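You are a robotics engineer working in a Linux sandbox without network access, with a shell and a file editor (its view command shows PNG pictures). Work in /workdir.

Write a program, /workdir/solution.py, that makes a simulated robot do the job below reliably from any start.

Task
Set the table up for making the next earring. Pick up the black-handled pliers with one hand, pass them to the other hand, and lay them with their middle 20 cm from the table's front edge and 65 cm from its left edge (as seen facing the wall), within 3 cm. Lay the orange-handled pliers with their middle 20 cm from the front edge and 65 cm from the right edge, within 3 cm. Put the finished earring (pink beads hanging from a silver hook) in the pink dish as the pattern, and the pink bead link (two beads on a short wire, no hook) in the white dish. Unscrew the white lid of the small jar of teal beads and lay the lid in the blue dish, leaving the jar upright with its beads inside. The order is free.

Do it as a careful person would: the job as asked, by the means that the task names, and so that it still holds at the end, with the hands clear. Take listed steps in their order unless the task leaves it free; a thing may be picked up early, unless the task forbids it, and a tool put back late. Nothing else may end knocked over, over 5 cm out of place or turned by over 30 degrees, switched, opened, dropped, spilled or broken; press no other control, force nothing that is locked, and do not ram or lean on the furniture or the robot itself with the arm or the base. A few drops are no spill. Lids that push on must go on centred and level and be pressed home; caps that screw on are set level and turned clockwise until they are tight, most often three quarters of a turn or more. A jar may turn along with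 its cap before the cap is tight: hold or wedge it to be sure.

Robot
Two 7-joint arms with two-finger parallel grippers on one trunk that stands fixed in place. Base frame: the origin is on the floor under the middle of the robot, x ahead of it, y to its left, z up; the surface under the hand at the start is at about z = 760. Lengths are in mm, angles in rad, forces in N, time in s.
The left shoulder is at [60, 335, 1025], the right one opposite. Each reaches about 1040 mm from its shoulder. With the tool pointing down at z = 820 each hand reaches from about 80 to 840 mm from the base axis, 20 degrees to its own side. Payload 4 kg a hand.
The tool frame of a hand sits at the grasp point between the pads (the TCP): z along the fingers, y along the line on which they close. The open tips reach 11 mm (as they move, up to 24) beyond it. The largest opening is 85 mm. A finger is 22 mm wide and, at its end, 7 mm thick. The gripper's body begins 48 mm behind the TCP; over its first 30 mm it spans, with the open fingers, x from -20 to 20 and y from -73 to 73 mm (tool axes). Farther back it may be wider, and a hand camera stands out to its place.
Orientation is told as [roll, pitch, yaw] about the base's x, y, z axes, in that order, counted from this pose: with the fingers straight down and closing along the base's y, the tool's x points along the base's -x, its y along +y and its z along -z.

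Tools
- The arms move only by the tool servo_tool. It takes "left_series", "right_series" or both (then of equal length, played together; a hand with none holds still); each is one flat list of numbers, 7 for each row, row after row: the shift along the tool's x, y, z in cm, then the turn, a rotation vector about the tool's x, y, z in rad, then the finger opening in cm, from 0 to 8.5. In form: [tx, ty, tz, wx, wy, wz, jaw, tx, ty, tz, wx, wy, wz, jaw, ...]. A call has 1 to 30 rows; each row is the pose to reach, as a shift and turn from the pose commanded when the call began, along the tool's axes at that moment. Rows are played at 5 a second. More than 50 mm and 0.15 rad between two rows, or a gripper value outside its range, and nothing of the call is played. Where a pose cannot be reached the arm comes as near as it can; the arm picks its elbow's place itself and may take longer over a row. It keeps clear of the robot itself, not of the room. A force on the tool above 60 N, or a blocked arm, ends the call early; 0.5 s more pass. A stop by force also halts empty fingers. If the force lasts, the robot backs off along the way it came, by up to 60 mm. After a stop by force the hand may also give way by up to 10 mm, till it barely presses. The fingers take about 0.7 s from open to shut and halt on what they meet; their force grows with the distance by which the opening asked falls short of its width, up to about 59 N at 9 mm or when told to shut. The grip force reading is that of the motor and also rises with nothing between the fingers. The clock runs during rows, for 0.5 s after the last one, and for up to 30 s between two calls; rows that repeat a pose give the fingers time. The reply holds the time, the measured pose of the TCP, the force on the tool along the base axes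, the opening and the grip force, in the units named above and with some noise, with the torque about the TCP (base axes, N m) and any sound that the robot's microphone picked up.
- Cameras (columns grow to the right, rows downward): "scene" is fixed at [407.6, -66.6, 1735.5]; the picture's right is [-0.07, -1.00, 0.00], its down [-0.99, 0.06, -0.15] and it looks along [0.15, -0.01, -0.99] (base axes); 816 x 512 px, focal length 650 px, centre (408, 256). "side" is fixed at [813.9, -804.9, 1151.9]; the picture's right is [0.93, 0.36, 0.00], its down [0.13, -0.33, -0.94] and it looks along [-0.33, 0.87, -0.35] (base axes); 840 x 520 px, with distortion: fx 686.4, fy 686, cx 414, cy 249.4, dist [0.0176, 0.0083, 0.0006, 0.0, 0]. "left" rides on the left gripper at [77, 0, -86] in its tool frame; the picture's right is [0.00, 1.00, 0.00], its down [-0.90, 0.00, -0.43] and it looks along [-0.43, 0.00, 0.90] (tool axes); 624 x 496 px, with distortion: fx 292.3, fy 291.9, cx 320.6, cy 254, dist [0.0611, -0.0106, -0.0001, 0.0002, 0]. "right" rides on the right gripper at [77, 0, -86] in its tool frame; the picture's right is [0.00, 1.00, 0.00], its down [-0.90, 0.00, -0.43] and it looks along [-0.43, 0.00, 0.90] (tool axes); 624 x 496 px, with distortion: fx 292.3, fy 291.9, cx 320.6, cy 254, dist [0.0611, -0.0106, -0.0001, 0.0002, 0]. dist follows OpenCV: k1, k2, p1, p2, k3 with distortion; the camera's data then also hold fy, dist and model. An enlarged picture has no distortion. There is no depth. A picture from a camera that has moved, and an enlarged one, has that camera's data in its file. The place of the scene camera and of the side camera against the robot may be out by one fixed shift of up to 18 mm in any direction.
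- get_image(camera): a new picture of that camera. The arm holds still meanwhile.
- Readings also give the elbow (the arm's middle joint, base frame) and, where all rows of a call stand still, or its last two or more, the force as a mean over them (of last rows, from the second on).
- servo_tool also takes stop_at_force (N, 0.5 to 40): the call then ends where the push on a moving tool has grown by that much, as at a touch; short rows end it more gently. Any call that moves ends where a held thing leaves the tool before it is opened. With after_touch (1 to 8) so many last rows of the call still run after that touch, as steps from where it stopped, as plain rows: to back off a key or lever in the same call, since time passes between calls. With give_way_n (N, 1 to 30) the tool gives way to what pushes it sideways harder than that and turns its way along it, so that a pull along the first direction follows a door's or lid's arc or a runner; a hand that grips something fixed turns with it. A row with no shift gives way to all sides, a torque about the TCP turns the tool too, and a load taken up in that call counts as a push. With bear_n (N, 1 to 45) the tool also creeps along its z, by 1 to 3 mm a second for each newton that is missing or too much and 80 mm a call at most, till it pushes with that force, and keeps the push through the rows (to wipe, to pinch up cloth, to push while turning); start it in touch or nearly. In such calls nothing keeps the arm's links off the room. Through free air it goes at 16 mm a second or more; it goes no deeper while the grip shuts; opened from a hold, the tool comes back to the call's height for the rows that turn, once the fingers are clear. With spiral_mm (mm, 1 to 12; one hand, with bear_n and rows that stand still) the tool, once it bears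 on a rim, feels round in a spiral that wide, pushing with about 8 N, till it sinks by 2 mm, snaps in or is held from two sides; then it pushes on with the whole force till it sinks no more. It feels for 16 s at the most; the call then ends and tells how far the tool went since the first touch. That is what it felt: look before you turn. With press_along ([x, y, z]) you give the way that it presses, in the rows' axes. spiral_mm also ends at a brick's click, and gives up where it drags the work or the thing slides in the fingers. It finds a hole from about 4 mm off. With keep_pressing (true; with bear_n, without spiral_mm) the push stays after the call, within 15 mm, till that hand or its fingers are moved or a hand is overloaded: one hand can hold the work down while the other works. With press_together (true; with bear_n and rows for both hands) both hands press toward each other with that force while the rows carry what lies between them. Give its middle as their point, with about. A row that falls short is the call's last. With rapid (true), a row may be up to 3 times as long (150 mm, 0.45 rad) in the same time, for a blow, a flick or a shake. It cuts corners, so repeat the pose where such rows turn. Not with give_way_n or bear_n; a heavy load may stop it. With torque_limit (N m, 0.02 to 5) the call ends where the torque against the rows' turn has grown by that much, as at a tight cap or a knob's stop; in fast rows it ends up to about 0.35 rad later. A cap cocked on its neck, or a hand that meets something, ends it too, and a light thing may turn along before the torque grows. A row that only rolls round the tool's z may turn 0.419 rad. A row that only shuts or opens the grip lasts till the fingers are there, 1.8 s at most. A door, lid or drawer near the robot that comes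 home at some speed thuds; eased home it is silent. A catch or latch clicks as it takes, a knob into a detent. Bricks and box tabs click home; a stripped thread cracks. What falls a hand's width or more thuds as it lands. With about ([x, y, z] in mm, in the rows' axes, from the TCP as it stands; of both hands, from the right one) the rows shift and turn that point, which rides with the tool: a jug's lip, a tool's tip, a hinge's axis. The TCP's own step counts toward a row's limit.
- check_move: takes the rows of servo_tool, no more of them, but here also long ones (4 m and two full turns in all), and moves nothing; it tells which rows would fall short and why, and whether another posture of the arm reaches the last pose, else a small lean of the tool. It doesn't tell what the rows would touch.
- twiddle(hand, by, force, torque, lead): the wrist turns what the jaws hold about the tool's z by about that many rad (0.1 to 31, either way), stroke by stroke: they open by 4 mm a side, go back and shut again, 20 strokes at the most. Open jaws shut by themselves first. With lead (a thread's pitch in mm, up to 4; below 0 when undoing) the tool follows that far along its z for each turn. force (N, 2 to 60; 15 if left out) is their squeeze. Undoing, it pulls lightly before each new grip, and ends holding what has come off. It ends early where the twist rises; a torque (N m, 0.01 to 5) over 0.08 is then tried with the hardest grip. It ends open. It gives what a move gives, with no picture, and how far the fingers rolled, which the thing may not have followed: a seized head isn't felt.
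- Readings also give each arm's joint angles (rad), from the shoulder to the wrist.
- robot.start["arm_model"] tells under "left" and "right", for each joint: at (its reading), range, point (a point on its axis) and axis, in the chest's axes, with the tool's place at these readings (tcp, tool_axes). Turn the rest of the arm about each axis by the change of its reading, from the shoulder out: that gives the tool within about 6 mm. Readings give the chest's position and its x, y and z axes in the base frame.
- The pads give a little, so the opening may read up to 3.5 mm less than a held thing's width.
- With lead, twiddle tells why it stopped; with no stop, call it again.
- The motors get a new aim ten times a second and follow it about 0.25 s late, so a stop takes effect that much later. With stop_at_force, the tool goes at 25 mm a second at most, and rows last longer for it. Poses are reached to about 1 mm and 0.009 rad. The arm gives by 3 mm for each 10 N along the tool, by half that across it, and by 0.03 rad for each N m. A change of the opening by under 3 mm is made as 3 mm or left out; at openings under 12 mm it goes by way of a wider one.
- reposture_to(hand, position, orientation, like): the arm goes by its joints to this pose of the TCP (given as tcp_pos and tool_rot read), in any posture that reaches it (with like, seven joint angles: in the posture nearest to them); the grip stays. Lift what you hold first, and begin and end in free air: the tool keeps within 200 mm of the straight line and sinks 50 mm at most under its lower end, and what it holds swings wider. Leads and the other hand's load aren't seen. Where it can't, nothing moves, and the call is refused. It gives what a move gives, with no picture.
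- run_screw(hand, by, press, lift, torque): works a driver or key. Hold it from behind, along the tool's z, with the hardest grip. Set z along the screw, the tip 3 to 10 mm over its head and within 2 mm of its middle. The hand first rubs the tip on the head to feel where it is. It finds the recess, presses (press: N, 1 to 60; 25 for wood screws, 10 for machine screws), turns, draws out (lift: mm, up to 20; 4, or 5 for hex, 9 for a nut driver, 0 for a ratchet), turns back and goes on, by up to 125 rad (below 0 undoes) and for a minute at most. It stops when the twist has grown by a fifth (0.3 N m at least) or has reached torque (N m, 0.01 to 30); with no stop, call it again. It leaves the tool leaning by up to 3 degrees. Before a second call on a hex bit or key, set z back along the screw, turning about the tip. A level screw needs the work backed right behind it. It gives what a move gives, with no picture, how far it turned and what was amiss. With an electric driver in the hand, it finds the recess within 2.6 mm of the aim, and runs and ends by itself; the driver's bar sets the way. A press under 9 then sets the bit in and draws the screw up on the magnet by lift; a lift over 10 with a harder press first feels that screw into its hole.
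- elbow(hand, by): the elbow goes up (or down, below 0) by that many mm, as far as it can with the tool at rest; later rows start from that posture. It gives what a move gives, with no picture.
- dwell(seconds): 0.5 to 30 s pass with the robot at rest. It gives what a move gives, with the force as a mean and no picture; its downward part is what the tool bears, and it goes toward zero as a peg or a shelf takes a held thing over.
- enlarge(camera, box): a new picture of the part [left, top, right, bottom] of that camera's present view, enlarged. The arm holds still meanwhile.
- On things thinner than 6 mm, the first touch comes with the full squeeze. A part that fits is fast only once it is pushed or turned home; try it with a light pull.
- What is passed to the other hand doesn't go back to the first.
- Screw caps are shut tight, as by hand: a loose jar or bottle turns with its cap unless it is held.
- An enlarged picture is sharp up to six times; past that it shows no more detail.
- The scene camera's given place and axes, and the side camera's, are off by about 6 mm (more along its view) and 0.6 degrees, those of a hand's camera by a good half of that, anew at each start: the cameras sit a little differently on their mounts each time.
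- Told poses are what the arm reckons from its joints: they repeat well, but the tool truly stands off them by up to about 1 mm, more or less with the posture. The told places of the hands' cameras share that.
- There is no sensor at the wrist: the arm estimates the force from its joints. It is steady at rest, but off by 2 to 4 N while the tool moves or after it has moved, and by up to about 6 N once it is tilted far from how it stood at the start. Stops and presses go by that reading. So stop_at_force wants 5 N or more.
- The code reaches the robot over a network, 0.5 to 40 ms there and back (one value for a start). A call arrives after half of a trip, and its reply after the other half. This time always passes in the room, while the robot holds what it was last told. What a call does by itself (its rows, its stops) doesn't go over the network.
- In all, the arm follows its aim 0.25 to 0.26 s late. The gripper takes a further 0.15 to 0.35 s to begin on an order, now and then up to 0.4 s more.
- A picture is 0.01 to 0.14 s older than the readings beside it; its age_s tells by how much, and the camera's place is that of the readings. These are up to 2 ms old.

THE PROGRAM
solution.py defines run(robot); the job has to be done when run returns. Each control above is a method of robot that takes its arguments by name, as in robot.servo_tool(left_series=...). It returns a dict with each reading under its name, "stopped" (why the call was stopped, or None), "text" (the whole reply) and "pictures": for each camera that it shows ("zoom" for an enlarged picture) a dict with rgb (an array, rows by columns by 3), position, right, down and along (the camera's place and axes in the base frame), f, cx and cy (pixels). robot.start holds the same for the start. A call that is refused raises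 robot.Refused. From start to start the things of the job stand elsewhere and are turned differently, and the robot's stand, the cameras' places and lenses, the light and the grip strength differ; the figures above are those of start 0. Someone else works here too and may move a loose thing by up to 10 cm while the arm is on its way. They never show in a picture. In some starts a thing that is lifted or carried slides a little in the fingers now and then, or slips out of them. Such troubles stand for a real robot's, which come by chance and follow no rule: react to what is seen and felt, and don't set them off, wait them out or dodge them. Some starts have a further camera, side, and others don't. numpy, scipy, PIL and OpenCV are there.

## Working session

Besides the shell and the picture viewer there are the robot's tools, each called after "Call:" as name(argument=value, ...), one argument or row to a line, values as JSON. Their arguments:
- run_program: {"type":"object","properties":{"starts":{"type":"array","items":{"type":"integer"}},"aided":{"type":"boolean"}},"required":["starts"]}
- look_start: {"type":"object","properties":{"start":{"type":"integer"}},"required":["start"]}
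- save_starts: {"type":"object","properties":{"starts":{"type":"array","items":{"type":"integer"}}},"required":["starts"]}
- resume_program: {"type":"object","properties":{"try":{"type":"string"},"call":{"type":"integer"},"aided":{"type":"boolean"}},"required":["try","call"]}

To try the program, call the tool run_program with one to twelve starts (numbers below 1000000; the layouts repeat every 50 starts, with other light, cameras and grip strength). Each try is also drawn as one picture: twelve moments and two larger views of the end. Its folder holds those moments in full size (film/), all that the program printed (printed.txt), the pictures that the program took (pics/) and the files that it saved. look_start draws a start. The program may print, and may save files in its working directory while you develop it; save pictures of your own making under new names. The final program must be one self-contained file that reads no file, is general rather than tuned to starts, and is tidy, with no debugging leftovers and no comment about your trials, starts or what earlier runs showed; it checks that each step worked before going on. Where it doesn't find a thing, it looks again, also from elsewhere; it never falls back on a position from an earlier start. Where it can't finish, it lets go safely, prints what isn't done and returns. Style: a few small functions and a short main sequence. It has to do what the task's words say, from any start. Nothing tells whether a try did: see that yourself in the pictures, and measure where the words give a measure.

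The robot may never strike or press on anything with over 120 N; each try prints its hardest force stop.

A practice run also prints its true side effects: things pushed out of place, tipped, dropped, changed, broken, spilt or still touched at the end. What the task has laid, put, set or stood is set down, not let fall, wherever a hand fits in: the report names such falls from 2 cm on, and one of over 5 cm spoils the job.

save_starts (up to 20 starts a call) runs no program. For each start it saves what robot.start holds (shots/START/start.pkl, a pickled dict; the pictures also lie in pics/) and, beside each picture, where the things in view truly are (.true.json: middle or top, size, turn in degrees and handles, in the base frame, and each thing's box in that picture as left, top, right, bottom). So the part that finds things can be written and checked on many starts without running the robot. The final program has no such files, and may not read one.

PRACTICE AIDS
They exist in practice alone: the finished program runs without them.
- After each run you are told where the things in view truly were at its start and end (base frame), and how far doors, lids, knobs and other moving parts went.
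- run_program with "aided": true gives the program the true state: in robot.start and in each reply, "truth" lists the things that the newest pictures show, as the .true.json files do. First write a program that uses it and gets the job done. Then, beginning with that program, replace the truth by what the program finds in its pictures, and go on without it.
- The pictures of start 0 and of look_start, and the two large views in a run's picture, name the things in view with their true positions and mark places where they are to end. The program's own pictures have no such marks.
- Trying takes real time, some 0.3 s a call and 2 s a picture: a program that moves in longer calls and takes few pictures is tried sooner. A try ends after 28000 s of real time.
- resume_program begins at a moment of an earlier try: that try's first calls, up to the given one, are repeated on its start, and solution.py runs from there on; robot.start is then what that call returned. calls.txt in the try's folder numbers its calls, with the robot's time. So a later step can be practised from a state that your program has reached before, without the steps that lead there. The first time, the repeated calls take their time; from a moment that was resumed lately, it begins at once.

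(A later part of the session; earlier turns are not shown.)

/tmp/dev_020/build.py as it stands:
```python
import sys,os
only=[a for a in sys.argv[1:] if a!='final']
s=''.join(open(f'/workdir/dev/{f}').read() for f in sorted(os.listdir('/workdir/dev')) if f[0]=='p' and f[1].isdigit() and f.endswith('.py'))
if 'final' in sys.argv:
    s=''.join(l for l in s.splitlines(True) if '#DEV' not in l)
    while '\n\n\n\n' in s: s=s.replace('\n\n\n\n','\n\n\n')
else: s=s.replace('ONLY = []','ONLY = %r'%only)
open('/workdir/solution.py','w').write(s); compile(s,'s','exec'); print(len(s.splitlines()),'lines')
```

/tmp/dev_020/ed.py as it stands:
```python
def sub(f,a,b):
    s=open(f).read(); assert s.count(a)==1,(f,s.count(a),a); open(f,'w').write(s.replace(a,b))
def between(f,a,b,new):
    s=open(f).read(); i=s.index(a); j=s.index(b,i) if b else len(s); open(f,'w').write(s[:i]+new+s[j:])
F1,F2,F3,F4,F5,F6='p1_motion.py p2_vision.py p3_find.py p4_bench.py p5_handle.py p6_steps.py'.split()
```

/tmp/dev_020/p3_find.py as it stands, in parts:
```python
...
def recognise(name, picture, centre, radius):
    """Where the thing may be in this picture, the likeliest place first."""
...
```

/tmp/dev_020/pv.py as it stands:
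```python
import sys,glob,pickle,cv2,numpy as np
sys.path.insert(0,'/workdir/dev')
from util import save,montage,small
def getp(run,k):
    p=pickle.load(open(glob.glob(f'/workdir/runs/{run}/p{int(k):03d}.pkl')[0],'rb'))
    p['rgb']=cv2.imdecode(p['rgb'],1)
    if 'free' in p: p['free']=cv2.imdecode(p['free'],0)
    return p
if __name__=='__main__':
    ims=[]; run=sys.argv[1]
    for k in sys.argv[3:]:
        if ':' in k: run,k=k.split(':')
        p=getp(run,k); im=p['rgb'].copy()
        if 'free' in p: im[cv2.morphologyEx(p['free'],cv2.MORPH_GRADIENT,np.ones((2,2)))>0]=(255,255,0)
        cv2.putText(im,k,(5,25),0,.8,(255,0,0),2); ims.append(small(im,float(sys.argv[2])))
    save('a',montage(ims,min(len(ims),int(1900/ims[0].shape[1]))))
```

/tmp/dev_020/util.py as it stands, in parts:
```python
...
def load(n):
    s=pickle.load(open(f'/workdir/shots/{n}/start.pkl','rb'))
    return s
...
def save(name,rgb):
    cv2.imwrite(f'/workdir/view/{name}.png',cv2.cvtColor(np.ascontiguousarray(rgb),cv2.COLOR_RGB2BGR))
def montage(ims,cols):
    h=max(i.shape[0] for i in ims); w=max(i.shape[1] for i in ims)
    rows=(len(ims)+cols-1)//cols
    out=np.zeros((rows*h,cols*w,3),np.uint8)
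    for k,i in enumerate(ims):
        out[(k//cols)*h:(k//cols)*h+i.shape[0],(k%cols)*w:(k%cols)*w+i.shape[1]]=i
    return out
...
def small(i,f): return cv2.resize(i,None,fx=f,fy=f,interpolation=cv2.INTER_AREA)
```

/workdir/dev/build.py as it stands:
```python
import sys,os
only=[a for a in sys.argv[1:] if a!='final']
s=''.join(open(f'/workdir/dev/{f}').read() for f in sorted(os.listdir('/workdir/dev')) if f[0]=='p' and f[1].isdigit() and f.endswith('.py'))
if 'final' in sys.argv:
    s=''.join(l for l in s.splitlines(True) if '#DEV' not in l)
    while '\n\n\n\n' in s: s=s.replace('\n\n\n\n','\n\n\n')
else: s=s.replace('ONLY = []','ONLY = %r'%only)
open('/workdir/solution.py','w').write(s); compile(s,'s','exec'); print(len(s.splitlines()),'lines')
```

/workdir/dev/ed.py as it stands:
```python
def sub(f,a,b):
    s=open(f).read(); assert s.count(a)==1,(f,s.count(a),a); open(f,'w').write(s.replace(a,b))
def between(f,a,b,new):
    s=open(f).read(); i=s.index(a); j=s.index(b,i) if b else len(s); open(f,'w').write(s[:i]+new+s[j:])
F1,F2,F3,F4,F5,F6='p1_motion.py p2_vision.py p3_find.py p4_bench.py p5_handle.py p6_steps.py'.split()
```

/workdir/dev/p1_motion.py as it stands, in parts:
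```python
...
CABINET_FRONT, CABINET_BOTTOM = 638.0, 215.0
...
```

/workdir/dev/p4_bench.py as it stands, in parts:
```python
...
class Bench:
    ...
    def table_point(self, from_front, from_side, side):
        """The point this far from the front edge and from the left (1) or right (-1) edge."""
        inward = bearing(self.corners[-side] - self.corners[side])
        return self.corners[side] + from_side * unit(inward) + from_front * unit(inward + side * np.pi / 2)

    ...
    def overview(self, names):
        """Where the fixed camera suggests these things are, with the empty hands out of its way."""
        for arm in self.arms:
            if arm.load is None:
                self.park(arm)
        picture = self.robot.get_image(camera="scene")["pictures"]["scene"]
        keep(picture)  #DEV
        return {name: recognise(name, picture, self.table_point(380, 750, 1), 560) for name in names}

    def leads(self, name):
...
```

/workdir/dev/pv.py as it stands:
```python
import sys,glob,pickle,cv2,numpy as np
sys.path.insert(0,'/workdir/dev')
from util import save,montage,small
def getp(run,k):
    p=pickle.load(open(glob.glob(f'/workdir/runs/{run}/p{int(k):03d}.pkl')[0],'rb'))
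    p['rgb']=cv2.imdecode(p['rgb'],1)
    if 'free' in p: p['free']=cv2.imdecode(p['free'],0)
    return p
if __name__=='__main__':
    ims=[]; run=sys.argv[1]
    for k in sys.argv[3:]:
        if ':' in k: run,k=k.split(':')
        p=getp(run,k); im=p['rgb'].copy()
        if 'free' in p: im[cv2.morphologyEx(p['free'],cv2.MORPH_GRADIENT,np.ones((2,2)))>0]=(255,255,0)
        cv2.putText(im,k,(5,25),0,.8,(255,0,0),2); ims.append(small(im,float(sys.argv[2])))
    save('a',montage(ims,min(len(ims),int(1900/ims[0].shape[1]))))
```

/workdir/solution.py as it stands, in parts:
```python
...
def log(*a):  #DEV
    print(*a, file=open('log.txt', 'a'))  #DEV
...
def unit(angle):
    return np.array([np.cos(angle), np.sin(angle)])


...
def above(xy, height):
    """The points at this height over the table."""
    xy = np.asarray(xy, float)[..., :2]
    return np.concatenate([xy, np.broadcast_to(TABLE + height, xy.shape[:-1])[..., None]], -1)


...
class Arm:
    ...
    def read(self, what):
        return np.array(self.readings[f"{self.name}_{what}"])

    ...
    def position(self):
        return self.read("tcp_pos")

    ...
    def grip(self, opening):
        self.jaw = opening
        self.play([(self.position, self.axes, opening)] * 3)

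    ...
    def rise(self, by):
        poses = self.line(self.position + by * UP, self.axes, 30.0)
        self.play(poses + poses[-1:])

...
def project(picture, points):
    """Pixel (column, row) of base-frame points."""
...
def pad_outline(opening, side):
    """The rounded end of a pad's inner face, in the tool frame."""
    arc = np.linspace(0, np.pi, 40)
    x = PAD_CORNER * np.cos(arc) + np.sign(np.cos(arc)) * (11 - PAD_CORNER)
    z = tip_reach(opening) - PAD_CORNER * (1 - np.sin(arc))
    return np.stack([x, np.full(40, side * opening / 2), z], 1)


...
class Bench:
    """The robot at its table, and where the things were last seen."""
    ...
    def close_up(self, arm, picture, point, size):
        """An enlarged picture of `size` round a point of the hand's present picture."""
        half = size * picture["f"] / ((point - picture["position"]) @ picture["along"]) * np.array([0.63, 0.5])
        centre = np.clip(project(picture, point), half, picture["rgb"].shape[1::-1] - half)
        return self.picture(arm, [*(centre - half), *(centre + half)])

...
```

```bash
cd /workdir/dev; cat > e3.py <<'E'
from ed import *
sub(F4,'''        """Where the fixed camera suggests these things are, with the empty hands out of its way."""
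''','''        """Where the fixed camera suggests these things are, short of the stores under the cabinet."""
''')
sub(F4,'''        return {name: recognise(name, picture, self.table_point(380, 750, 1), 560) for name in names}
''','''        middle, back = self.table_point(380, 750, 1), self.table_point(CABINET_FRONT + 30, 750, 1)[0]
        return {name: [seen for seen in recognise(name, picture, middle, 560) if seen.xy[0] < back] for name in names}
''')
E
python e3.py; python build.py; grep -n -v -E "^pic|glance" /workdir/runs/026_start1257/log.txt | sed -n 18,110p | cut -c1-210; cat t17.py
```

```text
1431 lines
27:===== put the earring in the pink dish
29:    31.5 left [751.5 407.4 871. ] [ 0.6 -0.2  1. ] [ 6. 32. -0.] F [-1.5  0.6 -1.8] T [-0.03 -0.38 -0.26] jaw 85.2 0.0 [ 0.51  0.39 -0.4 ]  
36:spot earring [([894.8, 269.0], -53, 0.87)]
37:    34.0 left [785.8 278.  869.3] [-0.6  0.4 -0.7] [-5. 32.  0.] F [ 0.5 -0.4 -2.3] T [ 0.07 -0.17 -0.04] jaw 85.2 0.1 [ 0.55  0.46 -0.4 ]  
41:spot earring [([894.3, 269.3], -57, 0.94)]
42:plan 3.01 left [-4.  0.  0.] [ 0.    0.85  5.7  14.  ] [894.3 269.3] -57
43:    36.9 left [815.2 394.1 869.7] [ 0.5  0.2 -0.3] [-57.  43.  -0.] F [-0.7  0.6 -2.1] T [-0.28 -0.26 -0.14] jaw 85.2 0.1 [0.53 1.14 1.16]  
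47:spot earring [([893.6, 269.8], -56, 0.98)]
48:plan 3.43 left [-4.  0.  0.] [ 0.    0.85  5.7  14.  ] [893.6 269.8] -56
49:    39.0 left [874.3 280.9 869.6] [-0.1 -1.2  0.3] [-56.  49.  -0.] F [-0.6  0.1 -0.1] T [-0.04 -0.04 -0.24] jaw 13.6 0.0 [0.49 1.   1.09]  
50:    40.0 left [878.1 282.4 824.6] [0.3 0.3 0.3] [-56.  49.  -0.] F [-0.3  1.1 -0.8] T [-0.06 -0.06 -0.31] jaw 13.6 0.1 [0.53 0.98 1.13]  
51:    44.1 left [885.1 282.8 784.4] [-0.1  0.7  5.8] [-56.  49.  -0.] F [-0.6  0.3 -0.2] T [ 0.04 -0.13 -0.21] jaw 13.6 0.1 [0.52 0.97 1.2 ] stopped in row 17 (left hand): the force on the tool changed by as m
52:    45.0 left [885.1 282.8 784.4] [ 0.   0.  -0.3] [-56.  49.  -0.] F [-0.7  0.2 -0.8] T [ 0.05 -0.13 -0.2 ] jaw 13.6 0.0 [0.52 0.97 1.2 ]  
53:    46.5 left [885.1 282.8 784.4] [0. 0. 0.] [-56.  49.  -0.] F [-0.4  0.5 -0.8] T [ 0.06 -0.1  -0.24] jaw 3.2 0.0 [0.52 0.97 1.2 ]  
54:    48.0 left [885.1 282.8 784.4] [0. 0. 0.] [-56.  49.  -0.] F [-0.5  0.4 -0.9] T [ 0.03 -0.12 -0.23] jaw 14.4 0.1 [0.52 0.97 1.2 ]  
55:TROUBLE the fingers closed on nothing
56:    49.3 left [874.1 282.1 870.3] [-0.2 -0.7  0.3] [-56.  49.  -0.] F [-1.3 -0.7 -3. ] T [-0.13 -0.27 -0.08] jaw 14.4 0.0 [0.49 1.   1.1 ]  
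57:    53.9 left [ 428.9  568.8 1040.2] [-1.1 -1.2  0.2] [69. 25.  0.] F [ 2.3  0.5 -1.8] T [-0.09  0.25  0.13] jaw 85.2 0.0 [ 0.38  0.9  -1.03]  
58:    57.2 left [784.3 278.  869.7] [-0.9 -0.2 -0.3] [-5. 31. -0.] F [-0.2 -0.8 -1.3] T [ 0.05 -0.07 -0.17] jaw 85.2 0.0 [ 0.5   0.46 -0.35]  
62:spot earring [([894.1, 267.8], -54, 0.94)]
63:plan 3.00 left [-4.  0.  0.] [ 0.    0.85  5.7  14.  ] [894.1 267.8] -54
64:    60.1 left [808.2 388.2 870.3] [0.2 0.2 0.3] [-54.  43.   0.] F [-0.8  2.2 -2. ] T [-0.43 -0.07 -0.37] jaw 85.2 0.2 [0.76 1.07 0.98]  
68:spot earring [([893.4, 268.2], -52, 0.97)]
69:plan 3.42 left [-4.  0.  0.] [ 0.    0.85  5.7  14.  ] [893.4 268.2] -52
70:    62.6 left [875.  279.4 868.6] [ 0.2 -0.6 -0.7] [-52.  48.   0.] F [ 0.6  1.9 -0.3] T [-0.2   0.07 -0.32] jaw 14.4 0.1 [0.73 0.93 0.92]  
71:    63.5 left [882.5 280.1 825.2] [0.  0.1 0.9] [-52.  49.   0.] F [-0.2  1.1 -2.9] T [-0.29 -0.29 -0.24] jaw 14.4 0.0 [0.72 0.9  0.98]  
72:    67.4 left [884.6 280.2 784.5] [0.3 0.2 5.9] [-52.  49.   0.] F [-0.7  0.1  0. ] T [-0.19 -0.11 -0.16] jaw 14.4 0.6 [0.75 0.88 1.02] stopped in row 17 (left hand): the force on the tool changed by as much
73:    68.3 left [884.7 280.2 784.6] [ 0.1  0.  -0.2] [-52.  49.   0.] F [-0.8  0.2 -0.5] T [-0.17 -0.11 -0.15] jaw 14.4 0.5 [0.75 0.88 1.02]  
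74:    69.6 left [884.7 280.4 784.5] [ 0.   0.2 -0.1] [-52.  49.   0.] F [-0.6  0.2 -0.9] T [-0.16 -0.12 -0.14] jaw 3.2 50.7 [0.75 0.88 1.02]  
75:    70.9 left [884.7 280.4 784.6] [0.  0.  0.1] [-52.  49.   0.] F [-0.2  0.6 -0.5] T [-0.18 -0.11 -0.23] jaw 14.0 0.0 [0.75 0.88 1.02]  
76:TROUBLE the fingers closed on nothing
77:    72.2 left [873.9 280.3 870. ] [-1.  -0.1  0. ] [-52.  49.   0.] F [-0.1  1.6 -1.8] T [-0.23 -0.13 -0.39] jaw 14.0 0.0 [0.72 0.92 0.92]  
78:    76.6 left [ 431.   571.3 1039.8] [ 1.   1.3 -0.2] [68. 25.  0.] F [ 0.8 -0.5 -1.5] T [ 0.15 -0.03 -0.01] jaw 84.8 0.0 [ 0.37  0.9  -1.  ]  
79:    79.9 left [786.3 278.2 869.3] [ 1.3  1.3 -0.7] [-4. 31.  0.] F [ 0.1 -0.8 -3.5] T [ 0.05 -0.23 -0.06] jaw 84.8 0.0 [ 0.5   0.47 -0.36]  
83:spot earring [([893.8, 264.9], -65, 0.96)]
84:plan 4.11 left [-3.9 -0.2  0. ] [ 0.25  0.85  5.7  16.5 ] [893.8 264.9] -65
85:    83.0 left [800.8 379.1 870.2] [0.8 0.1 0.2] [-50.  43.   0.] F [-0.5  3.2 -2.4] T [-0.47 -0.16 -0.36] jaw 84.8 0.1 [0.56 0.88 0.94]  
89:spot earring [([893.0, 265.6], -61, 0.97)]
90:plan 4.17 left [-4.1 -0.3  0. ] [ 0.25  0.75  5.7  16.5 ] [893.  265.6] -61
91:    85.4 left [866.4 275.  869.7] [-0.3 -0.3 -0.5] [-47.  43.   0.] F [ 0.7  0.9 -2.8] T [-0.19  0.01 -0.27] jaw 16.4 0.1 [0.56 0.84 0.79]  
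92:    86.3 left [877.6 275.9 825.5] [-0.2  0.6  0.3] [-47.  43.   0.] F [-0.3  1.3 -0.3] T [-0.14 -0.14 -0.23] jaw 16.4 0.0 [0.56 0.81 0.85]  
93:    90.5 left [885.  274.4 785.3] [-0.1 -0.9  5.8] [-47.  43.   0.] F [-0.5  2.1  1. ] T [-0.23 -0.01 -0.29] jaw 16.4 0.4 [0.59 0.8  0.88] stopped in row 17 (left hand): the force on the tool changed by as m
94:    91.4 left [885.2 274.3 785.3] [ 0.2 -0.1 -0.3] [-47.  43.   0.] F [-0.3  2.   0.1] T [-0.26 -0.03 -0.28] jaw 16.4 0.1 [0.59 0.79 0.88]  
95:    93.3 left [885.1 274.3 785.2] [-0.1  0.  -0.1] [-47.  43.   0.] F [ 0.   2.2 -0.1] T [-0.23  0.01 -0.31] jaw 3.2 50.2 [0.59 0.79 0.88]  
96:    94.8 left [885.2 274.3 785.3] [0.1 0.  0.1] [-47.  43.   0.] F [-0.1  2.2 -0.1] T [-0.26 -0.01 -0.3 ] jaw 16.8 0.0 [0.59 0.79 0.88]  
97:TROUBLE the fingers closed on nothing
98:    96.2 left [866.6 274.7 870.2] [-0.1  0.4  0.2] [-47.  43.   0.] F [-1.   0.5 -0.3] T [-0.1  -0.25 -0.27] jaw 16.8 0.0 [0.56 0.84 0.79]  
99:   100.1 left [ 429.4  569.9 1040.1] [-0.6 -0.1  0.1] [69. 25.  0.] F [ 3.6  0.1 -2.5] T [0.22 0.46 0.26] jaw 85.2 0.0 [ 0.38  0.91 -1.03]  
100:   103.4 left [784.7 275.  868.8] [ 0.   0.4 -1.2] [-5. 31. -0.] F [ 1.8  1.1 -1. ] T [-0.14  0.13 -0.15] jaw 85.2 0.1 [ 0.55  0.47 -0.4 ]  
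104:spot earring [([893.8, 261.9], -50, 0.94)]
105:plan 3.11 left [-4.2  0.   0. ] [ 0.    0.75  5.7  14.  ] [893.8 261.9] -50
106:   106.6 left [799.6 375.3 870.6] [ 0.7 -0.2  0.6] [-51.  43.   1.] F [1.3 0.  0.1] T [ 0.03  0.03 -0.36] jaw 85.2 0.0 [0.6  0.89 0.92]  
110:spot earring [([892.9, 262.5], -48, 0.97)]
111:plan 3.06 left [-4.2  0.   0. ] [ 0.    0.75  5.7  14.  ] [892.9 262.5] -48
112:   109.2 left [867.5 272.3 871.1] [0.8 0.4 0.9] [-48.  43.  -0.] F [-0.6  1.1 -2.3] T [-0.29 -0.26 -0.13] jaw 14.4 0.1 [0.59 0.86 0.79]  
113:   110.1 left [876.5 271.9 824.8] [-0.4  0.  -0.5] [-48.  43.  -0.] F [ 0.1  0.  -1.6] T [-0.08 -0.03 -0.16] jaw 14.4 0.0 [0.63 0.83 0.83]  
114:   114.2 left [884.8 272.5 785.5] [0.3 0.6 5.9] [-48.  43.  -0.] F [-1.6  2.1 -1.2] T [-0.49 -0.37 -0.35] jaw 14.4 0.0 [0.62 0.82 0.89] stopped in row 17 (left hand): the force on the tool changed by as muc
115:   115.0 left [884.9 272.5 785.5] [ 0.1  0.  -0.3] [-48.  43.  -0.] F [-1.5  2.2 -1.6] T [-0.5  -0.36 -0.36] jaw 14.4 0.2 [0.62 0.82 0.89]  
116:   116.6 left [884.9 272.5 785.5] [0. 0. 0.] [-48.  43.  -0.] F [-0.5  1.8 -2.2] T [-0.44 -0.31 -0.35] jaw 3.2 50.9 [0.62 0.82 0.89]  
117:   118.1 left [884.9 272.5 785.5] [0. 0. 0.] [-48.  43.  -0.] F [-0.5  1.9 -2.2] T [-0.45 -0.31 -0.34] jaw 14.0 0.1 [0.62 0.82 0.89]  
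118:TROUBLE the fingers closed on nothing
119:   119.4 left [866.1 272.4 870.3] [-0.3 -0.1  0.3] [-48.  43.  -0.] F [-0.4  2.  -2.4] T [-0.44 -0.25 -0.37] jaw 14.0 0.1 [0.59 0.85 0.79]  
120:   123.3 left [ 429.6  570.1 1039.3] [-0.4  0.1 -0.7] [69. 25. -0.] F [ 1.  -1.7 -1.6] T [0.31 0.1  0.12] jaw 85.2 0.1 [ 0.38  0.89 -1.03]  
121:   126.7 left [784.4 270.9 870.7] [-0.2 -1.   0.7] [-5. 31. -0.] F [ 0.7  1.7 -2.6] T [-0.28 -0.17 -0.22] jaw 85.2 0.1 [ 0.5   0.46 -0.35]  
125:spot earring [([893.5, 260.1], -53, 0.92)]
126:plan 3.38 left [-4.1 -0.3  0. ] [ 0.25  0.75  5.7  16.5 ] [893.5 260.1] -53
127:   129.4 left [777.8 352.9 869.8] [-0.3  0.2 -0.2] [-38.  43.   0.] F [-0.7  2.  -2.1] T [-0.36 -0.12 -0.48] jaw 85.2 0.1 [0.73 0.56 0.49]  
131:spot earring [([892.6, 260.6], -52, 0.97)]
132:plan 3.58 left [-4.1 -0.3  0. ] [ 0.25  0.75  5.7  16.5 ] [892.6 260.6] -52
133:   131.9 left [867.4 268.3 870.8] [ 0.6 -0.5  0.6] [-38.  43.   0.] F [ 0.1  0.4 -0.9] T [-0.18  0.   -0.31] jaw 16.8 0.1 [0.71 0.65 0.46]  
134:   132.8 left [882.4 268.3 824.7] [-0.7 -0.5 -0.5] [-38.  43.   0.] F [ 1.6  1.6 -1.1] T [-0.21  0.14 -0.41] jaw 16.8 0.0 [0.71 0.62 0.51]  
135:   137.0 left [883.2 269.3 785.3] [0.1 0.5 5.8] [-38.  43.   0.] F [ 0.7  2.9 -0.2] T [-0.38  0.05 -0.53] jaw 17.2 0.0 [0.76 0.58 0.51] stopped in row 17 (left hand): the force on the tool changed by as muc
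136:   137.9 left [883.3 269.3 785.3] [ 0.1  0.  -0.3] [-38.  43.   0.] F [ 0.7  2.8 -0.9] T [-0.37  0.01 -0.52] jaw 17.2 0.3 [0.76 0.58 0.51]  
137:   139.4 left [883.3 269.2 785.3] [ 0.  -0.1  0. ] [-38.  43.   0.] F [ 1.   2.8 -1.2] T [-0.36  0.04 -0.52] jaw 2.0 0.0 [0.76 0.58 0.51]  
138:   140.9 left [883.2 269.2 785.4] [-0.1  0.   0.1] [-38.  43.   0.] F [ 0.8  3.  -1.6] T [-0.46 -0.04 -0.53] jaw 15.9 0.1 [0.76 0.58 0.51]  
139:TROUBLE the fingers closed on nothing
140:   142.2 left [867.2 269.4 870.6] [0.2 0.2 0.6] [-37.  43.   0.] F [ 0.8  2.1 -1.6] T [-0.33  0.11 -0.51] jaw 15.9 0.0 [0.71 0.65 0.46]  
141:   145.9 left [ 429.6  570.3 1039.6] [-0.4  0.3 -0.4] [69. 25.  0.] F [ 2.9 -0.5 -2.2] T [0.09 0.33 0.28] jaw 85.2 0.0 [ 0.37  0.9  -1.02]  
142:   149.2 left [786.6 272.2 869. ] [ 2.3  1.9 -1. ] [-5. 32.  0.] F [-1.2  0.5 -2.8] T [-0.06 -0.35 -0.14] jaw 85.2 0.0 [ 0.53  0.47 -0.39]  
146:spot earring [([935.2, 325.0], 125, 0.55)]
147:   150.9 left [825.9 326.9 870.4] [-0.5  0.6  0.4] [-1. 31. -0.] F [ 0.8  0.8 -0.4] T [ 0.03  0.05 -0.23] jaw 85.2 0.0 [ 0.53  0.57 -0.33]  
151:spot earring [([935.3, 324.8], 120, 0.68)]
152:plan 6.26 left [-2.2  0.2  0. ] [ 3.39  0.95  5.7  16.5 ] [935.3 324.8] 120
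153:   154.0 left [835.9 424.9 870.2] [ 0.5 -0.4  0.2] [-46.  43.   0.] F [-1.   0.8 -1.7] T [-0.16 -0.16 -0.21] jaw 85.2 0.1 [0.52 0.95 0.98]  
157:spot earring [([934.5, 325.3], 120, 0.57)]
158:plan 6.21 left [-2.2  0.2  0. ] [ 3.39  0.95  5.7  16.5 ] [934.5 325.3] 120
159:   156.6 left [884.5 332.8 867.8] [-0.2 -0.1 -0.2] [-46.  54.  -0.] F [ 0.9  0.4 -3. ] T [-0.24 -0.15 -0.36] jaw 16.4 0.0 [0.46 0.76 1.03]  
160:   157.7 left [906.6 332.3 823. ] [-0.3 -0.6 -0. ] [-46.  54.  -1.] F [ 0.5  3.3 -2. ] T [-0.38 -0.04 -0.57] jaw 16.4 0.1 [0.45 0.81 1.12]  
161:   160.6 left [926.7 333.5 793.8] [ 0.5  0.6 16.5] [-46.  54.  -0.] F [0.1 0.6 0.7] T [-0.11  0.09 -0.4 ] jaw 16.4 0.0 [0.43 0.89 1.2 ] stopped in row 12 (left hand): the force on the tool changed by as muc
162:   161.5 left [926.9 333.7 793.8] [ 0.2  0.2 -0.3] [-46.  54.  -0.] F [0.7 0.4 1. ] T [-0.1   0.12 -0.42] jaw 16.4 0.0 [0.43 0.89 1.2 ]  
163:   163.1 left [926.7 333.6 794. ] [-0.2 -0.1  0.2] [-46.  54.  -0.] F [ 0.1  0.9 -0.8] T [-0.25  0.   -0.41] jaw 2.8 0.0 [0.43 0.9  1.22]  
164:   164.6 left [926.6 333.6 794.1] [-0.1  0.   0.1] [-46.  54.   0.] F [ 1.5  0.5 -1.1] T [-0.21  0.03 -0.47] jaw 16.8 0.0 [0.43 0.9  1.22]  
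165:TROUBLE the fingers closed on nothing
import glob,re,numpy as np,sys,cv2
sys.path.insert(0,'/workdir'); import solution as S
from pv import getp
from util import save,montage,small
ims=[]
want=sys.argv[1]
for f in sorted(glob.glob('/workdir/runs/%s/log.txt'%sys.argv[2])):
    run=f.split('/')[3]
    L=[re.sub(r'\s+',' ',l.replace('[',' [ ').replace(']',' ] ')).strip() for l in open(f)]
    sec=''; plan=None; last=None
    for i,l in enumerate(L):
        if l.startswith('====='): sec=l
        if 'earring' not in sec and 'link' not in sec: continue
        if l.startswith('pic'): pic=int(l.split()[1])
        if l.startswith('spot earring') or l.startswith('spot link'): last=l.split()[1]
        if l.startswith('plan'): plan=l
        m=re.search(r'jaw ([\d.]+) ([\d.]+)',l)
        if m and plan and float(m[1])<9 and i and 'jaw' in L[i-1] and float(re.search(r'jaw ([\d.]+)',L[i-1])[1])>12:
            ok='TROUBLE' not in L[i+1]
            if last!='earring' or ok!=(want=='ok'): continue
            v=[float(x) for x in re.findall(r'-?\d+\.?\d*',plan)]
            n=[float(x) for x in re.findall(r'-?\d+\.?\d*',L[i-1])]
            pos=np.array(n[1:4]); axes=S.attitude(*np.radians(n[7:10]))
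            p=getp(run,pic); c=np.array(v[8:10])
            view=S.View(p,c,30,0.15,2.8); im=np.clip(np.exp(view.tone)*170,0,255).astype(np.uint8).copy()
            for op,col in ((v[7],(0,255,0)),(5.7,(255,0,0))):
                for side in (-1,1):
                    q=pos+S.pad_outline(op,side)@axes.T
                    q2=np.array([pos+np.array([x,side*op/2,z])@axes.T for x in (-11,) for z in np.linspace(S.tip_reach(op)-10,S.tip_reach(op)-4,8)])
                    for w in np.r_[q,q2,[pos+np.array([x,side*op/2,S.tip_reach(op)])@axes.T for x in np.linspace(-7,7,30)]]:
                        if w[2]-S.TABLE<4 or op>6 and w[2]-S.TABLE<5:
                            r,cc=((w[:2]-view.corner)/view.cell).astype(int); cv2.circle(im,(int(cc),int(r)),1,col,-1)
            cv2.putText(im,f'{run} t{v[5]} s{v[4]} {m[1]}/{m[2]}',(3,15),0,.5,(255,255,0),1); ims.append(im)
save('a',montage(ims[:15],5))
```

```bash
cd /workdir/dev; python t17.py miss "026*"; python - <<'E'
import json,glob
for f in glob.glob('/workdir/shots/7/**/*.true.json',recursive=True)[:1]:
    t=json.load(open(f)); 
    for x in (t if isinstance(t,list) else t['things']):
        if 'earring' in str(x) or 'link' in str(x): print(x)
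E
sed -n 28,50p /workdir/runs/026_start1257/calls.txt | cut -c1-150; cat exp3.py; grep mount /workdir/runs/026_start1257/log.txt
```

```text
{'name': 'bead earring', 'centre': [910.0, 265.0, 761.0], 'size': [20.0, 20.0, 4.0], 'yaw': -48.0, 'tilt': 5, 'foot_top_z': [758.0, 764.0], 'box': [139, 458, 166, 474]}
{'name': 'bead link', 'centre': [694.0, 246.0, 763.0], 'size': [6.0, 18.0, 6.0], 'yaw': 114.0, 'tilt': 5, 'foot_top_z': [760.0, 766.0], 'box': [359, 389, 371, 397]}
28 31.5 s servo_tool
29 31.5 s get_image
30 31.8 s enlarge
31 32.0 s enlarge
32 32.1 s enlarge
33 32.2 s enlarge
34 32.4 s check_move
35 34.0 s servo_tool
36 34.0 s get_image
37 34.3 s enlarge
38 34.6 s check_move
39 36.9 s servo_tool
40 36.9 s check_move
41 37.0 s get_image
42 37.2 s enlarge
43 37.5 s check_move
44 39.0 s servo_tool
45 39.0 s check_move
46 40.0 s servo_tool
47 44.1 s servo_tool
48 45.0 s servo_tool
49 46.5 s servo_tool
50 48.0 s servo_tool


ASK = %s
def run(robot):
    bench = Bench(robot)
    def tell(r):
        for t in r.get("truth", []):
            if any(w in str(t)[:80] for w in ("earring", "bead drop")): print(str(t)[:120])
    arm = bench.arms[0]
    arm.jaw = 16.5
    arm.grip(ASK); print(arm.read("opening"), arm.read("grip_force"))
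    try:
        arm.rise(CARRY); print(arm.read("opening"), arm.read("grip_force"))
        arm.travel(np.array([644.9, -127.7, 873.0]), attitude(np.radians(-45.7), 0.55)); print(arm.read("opening"), arm.read("grip_force"))
        arm.move(np.array([720, -205, 873.0]))
        arm.move(np.array([720, 50, 873.0])); print(arm.read("opening"), arm.read("grip_force"))
    except Trouble as t:
        print(t, arm.position, arm.read("opening"), arm.readings["text"][-200:])
    r = robot.get_image(camera="left"); tell(r); keep(r["pictures"]["left"])
    arm.travel(np.array([430.0, 570, 1040]), attitude(1.2, 0.44))
    r = robot.get_image(camera="scene"); tell(r); keep(r["pictures"]["scene"])
mount [-0.67 -1.56  3.26 -0.01]
mount [-1.63  0.98  3.85 -0.01]Traceback (most recent call last):
  File "/workdir/dev/t17.py", line 34, in <module>
    save('a',montage(ims[:15],5))
             ~~~~~~~^^^^^^^^^^^^
  File "/workdir/dev/util.py", line 10, in montage
    h=max(i.shape[0] for i in ims); w=max(i.shape[1] for i in ims)
ValueError: max() iterable argument is empty
```

View /workdir/view/a.png

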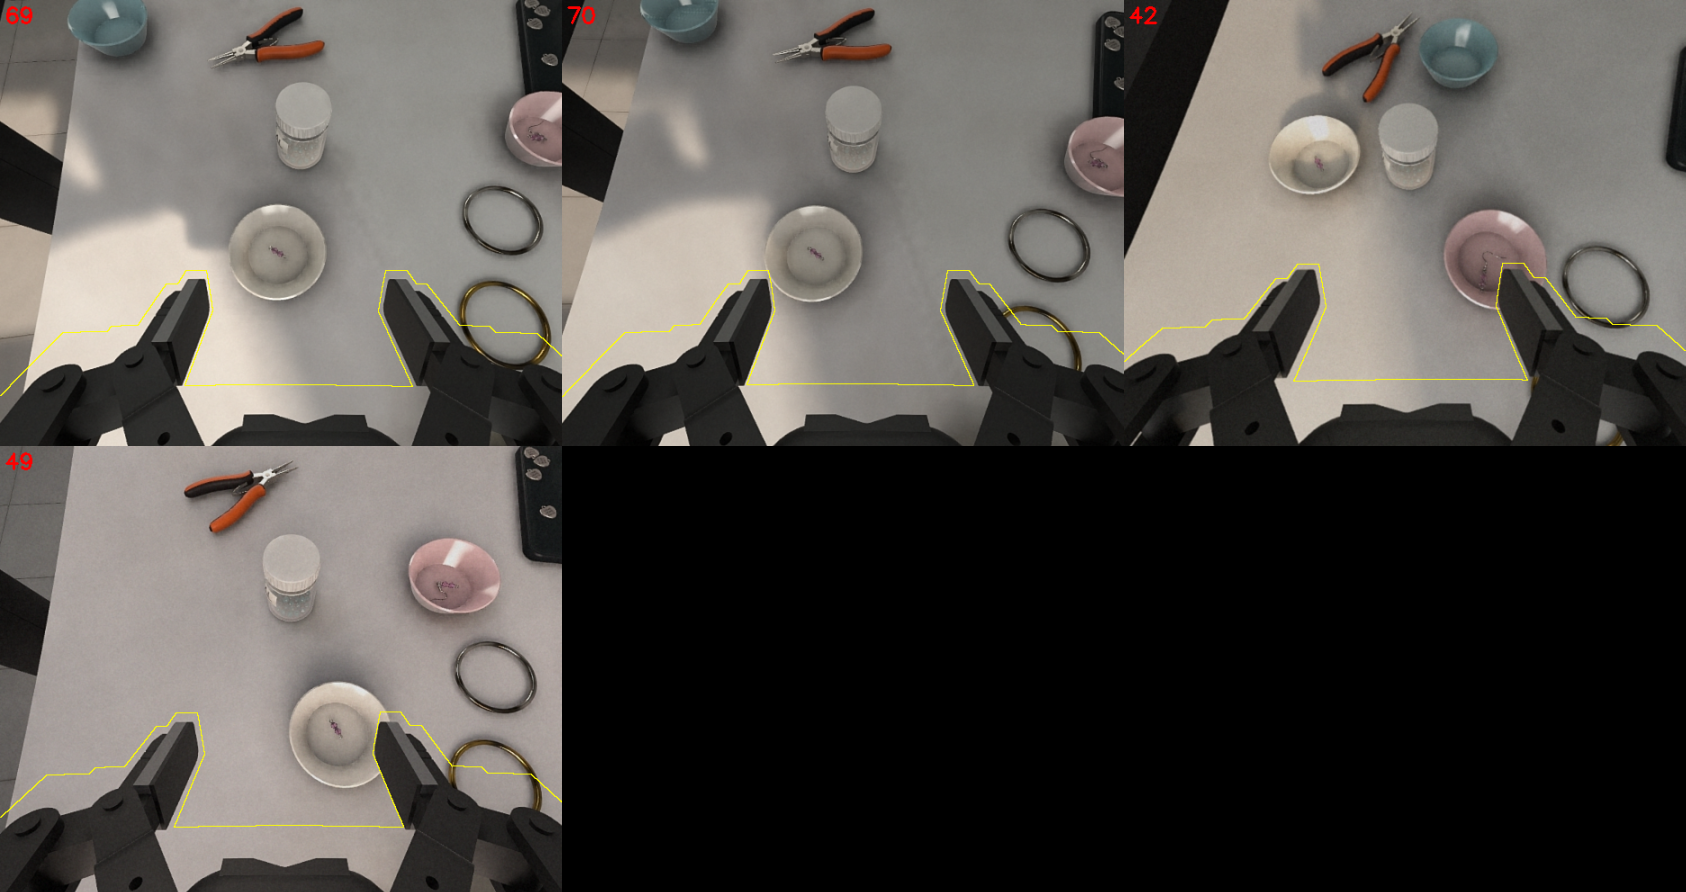

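```bash
cd /workdir/dev; cat > exp4.py <<'E'


def run(robot):
    bench = Bench(robot)
    arm = bench.arms[0]
    arm.mount = np.array([-0.67, -1.56, 3.26, -0.01])
    arm.jaw = 14
    def shot():
        picture = bench.picture(arm)
        point = arm.position + arm.axes @ [-8, 0, 22]
        bench.close_up(arm, picture, point, 40)
        log('pose', arm.position.tolist(), arm.read('tool_rot').tolist(), arm.read('opening'))
    shot()
    arm.grip(8); shot()
    arm.grip(2.5); shot()
    arm.grip(14); shot()
    arm.rise(20); shot()
E
python build.py; cat exp4.py >> ../solution.py
```

```text
1431 lines
```

Call:
resume_program(
  try="026_start1257",
  call=48,
)

```text
start 1257: the program ran to its end; ended at 51 s after 14 calls; force stops 0; side effects: none; picture: runs/027_start1257/film.png
truly, at the start (base frame, mm): flat-nose pliers middle [739.0, 86.0, 765.0], turned -90.0 degrees; work table top [650.0, 150.0, 760.0], turned -90.0 degrees; round-nose pliers middle [662.0, 32.0, 766.0], turned -90.0 degrees; bead earring middle [910.0, 265.0, 761.0], turned -48.0 degrees; sorting dish middle [710.0, -110.0, 772.0], turned -90.0 degrees; bead link middle [694.0, 246.0, 763.0], turned 114.0 degrees; sorting dish middle [438.0, -184.0, 772.0], turned 7.0 degrees; teal bead jar middle [480.0, -90.0, 789.0], turned -90.0 degrees; sorting dish middle [453.0, 181.0, 772.0], turned -7.0 degrees; jar lid middle [480.0, -90.0, 815.0], turned -90.0 degrees; ear hook middle [605.0, 226.0, 761.0], turned -29.0 degrees; steel bangle middle [650.0, -185.0, 762.0], turned -90.0 degrees; ear hook middle [593.0, 305.0, 761.0], turned -35.0 degrees; brass bangle middle [620.0, -270.0, 762.0], turned -90.0 degrees; round-nose pliers handle middle [636.0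, 28.0, 766.0], turned to -0.0 degrees (shut 0.0, open 15.0); ear hook middle [633.0, 287.0, 761.0], turned -151.0 degrees
truly, at the end (base frame, mm): flat-nose pliers middle [739.0, 86.0, 765.0], turned -90.0 degrees; work table top [650.0, 150.0, 760.0], turned -90.0 degrees; round-nose pliers middle [662.0, 32.0, 766.0], turned -90.0 degrees; bead earring middle [909.0, 264.0, 761.0], turned -44.0 degrees; sorting dish middle [710.0, -110.0, 772.0], turned -90.0 degrees; bead link middle [694.0, 246.0, 763.0], turned 114.0 degrees; sorting dish middle [438.0, -184.0, 772.0], turned 7.0 degrees; teal bead jar middle [480.0, -90.0, 789.0], turned -90.0 degrees; sorting dish middle [453.0, 181.0, 772.0], turned -7.0 degrees; bead drop middle [896.0, 268.0, 763.0], turned to -106.2 degrees (shut -125.0, open 125.0); bead tub lid middle [801.0, 292.0, 764.0], turned -90.0 degrees; jar lid middle [990.0, 320.0, 815.0], turned -90.0 degrees; pearl bead jar middle [990.0, 320.0, 789.0], turned -90.0 degrees; rubber stamp middle [890.0, 170.0, 793.0], turned -82.0 degrees; jar lid middle [990.0, 180.0, 815.0], turned -90.0 degrees; spare bead jar middle [990.0, 180.0, 789.0], turned -90.0 degrees
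truly, parts that move: round-nose pliers handle turns from 0 (shut) to 15 (open) degrees: -0 at the start, -0 to -0 on the way, -0 at the end; cleaner start key slides from 0 (shut) to 2 (open) mm: -0 at the start, -0 to -0 on the way, -0 at the end; bead drop turns from -125 (shut) to 125 (open) degrees: -101.7 at the start, -106.2 to -101.1 on the way, -106.2 at the end
```

```bash
cd /workdir/dev; python build.py; cat > t28.py <<'E'
import sys,re; sys.path.insert(0,'/workdir')
from pv import *
import solution as S
from scipy.spatial.transform import Rotation
run=sys.argv[1]; ims=[]
poses=[eval('('+l[5:].replace('] [','],[').replace('] ','],')+')') for l in open(f'/workdir/runs/{run}/log.txt') if l.startswith('pose')]
for k,(pos,rot,op) in enumerate(poses):
    p=getp(run,2*k+2); im=p['rgb'].copy()
    axes=Rotation.from_euler("xyz",rot).as_matrix()@np.diag([-1.,1,-1])
    for side in (-1,1):
        for u in S.project(p,np.array(pos)+S.pad_outline(op,side)@axes.T): cv2.circle(im,tuple(int(v) for v in u),1,(0,255,0),-1)
    for d in (-3,3):
        u=S.project(p,S.above(np.array([893.6,269.8])+d*S.unit(np.radians(-56)),2.8)); cv2.circle(im,tuple(int(v) for v in u),3,(255,255,0),-1)
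    ims.append(im)
print(ims[0].shape)
save('a',montage([small(i,0.8) for i in ims],3))
E
python t28.py 027_start1257
```

```text
1431 lines
(497, 624, 3)
```

View /workdir/view/a.png

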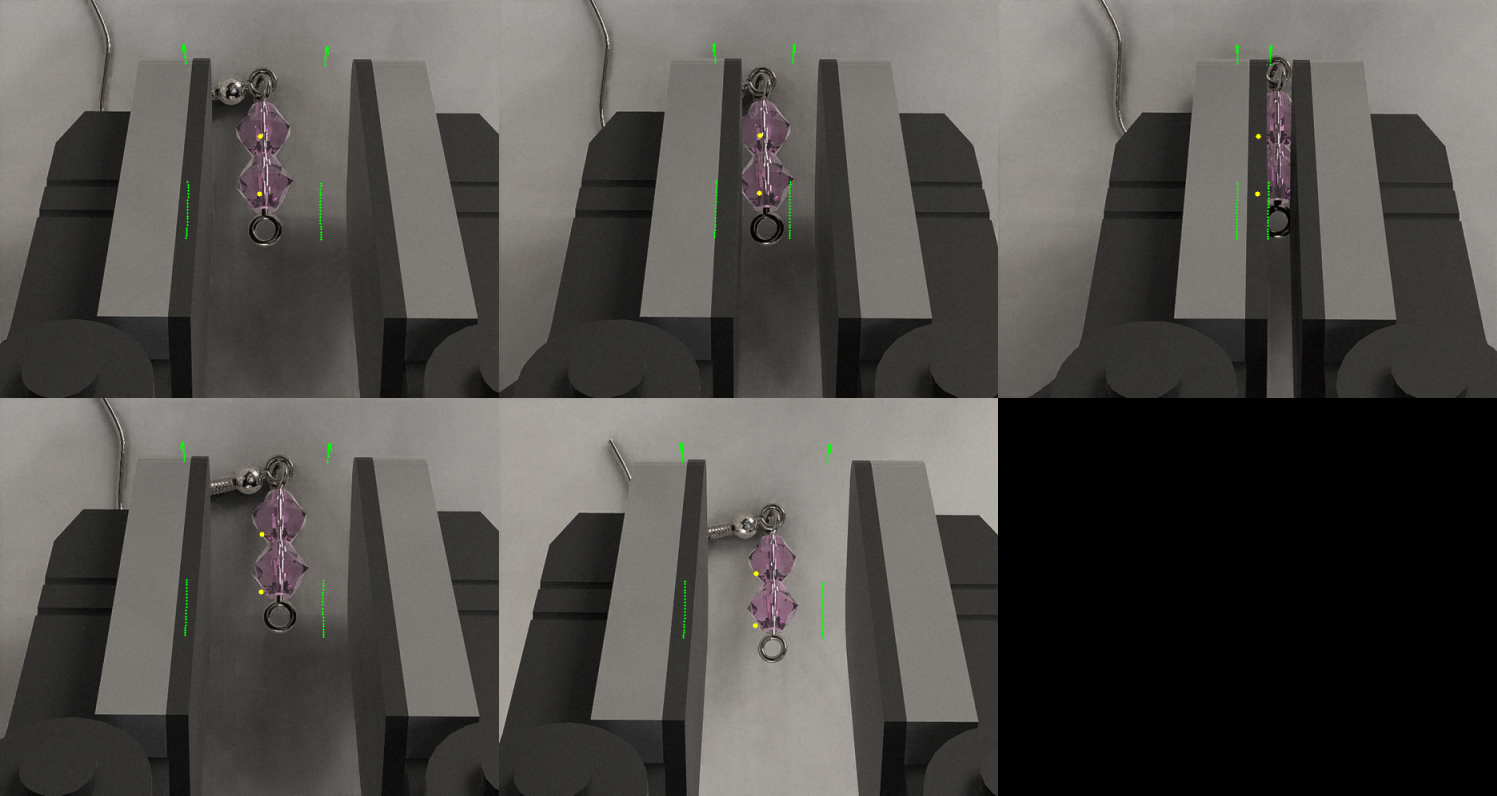

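```bash
cd /workdir/dev; sed -n 1,22p /workdir/runs/026_start1257/log.txt | cut -c1-200; python pv.py 026_start1257 0.7 2 3 4 6 7 8
```

```text
check left left hand would fall short: row 8, 9, 10, 11, 12, 13, 14, 15, 16 (row 8: joint 6, 7 at its end (1 is at the shoulder); short by 13.0 mm and 0.07 rad; another posture of the arm reaches the 
     5.0 left [ 426.9  434.6 1057.5] [-0.1  0.9  0.4] [-19.  17.  -0.] F [ 0.3  0.4 -1.7] T [-0.12 -0.11 -0.03] jaw 85.2 0.0 [-0.23  1.08  0.87]  
     8.1 left [ 430.7  569.  1040.5] [ 0.7 -1.   0.5] [69. 25.  0.] F [ 0.3 -0.1  0.5] T [ 0.    0.1  -0.03] jaw 85.2 0.1 [ 0.4   0.91 -1.05]  
check right right hand would fall short: row 9, 10, 11, 12, 13, 14, 15, 16 (row 9: joint 6, 7 at its end (1 is at the shoulder); short by 10.0 mm and 0.052 rad; another posture of the arm reaches the 
    13.0 right [ 434.7 -344.7 1053.3] [-0.5  0.6 -0. ] [19. 17. -0.] F [-0.1  0.5 -1.5] T [ 0.02 -0.07 -0.13] jaw 85.2 0.2 [-0.16  1.01  0.56]  
    16.1 right [ 430.4 -470.8 1040. ] [ 0.4 -0.8  0. ] [-69.  25.  -0.] F [ 3.5  1.9 -1. ] T [-0.28  0.21 -0.42] jaw 85.2 0.1 [ 0.49  1.03 -1.38]  
pic 1
corner 1 [249.5 899.5] 0.7066598
    18.5 left [383.9 797.  884.3] [-0.6  0.5 -0.1] [90. 25.  0.] F [ 2.5 -1.1 -0.4] T [0.21 0.37 0.25] jaw 85.2 0.1 [ 0.28  0.53 -0.96]  
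pic 2
pic 3
pic 4
mount [-0.67 -1.56  3.26 -0.01]
corner 1 [250. 900.] 0.5135654
    20.8 left [ 429.8  568.9 1040.5] [-0.2 -1.1  0.5] [69. 25. -0.] F [ 1.4 -0.4 -0.1] T [0.12 0.25 0.11] jaw 85.2 0.1 [ 0.39  0.9  -1.03]  
pic 5
corner -1 [ 245. -602.] 0.55444145
    22.6 right [ 379.4 -497.9  884.8] [-0.6  1.1  0.4] [-90.  25.  -0.] F [1.2 1.2 0. ] T [-0.02  0.1  -0.23] jaw 85.2 0.0 [ 0.71  0.69 -2.02]  
pic 6
pic 7
pic 8
mount [-1.63  0.98  3.85 -0.01]
```

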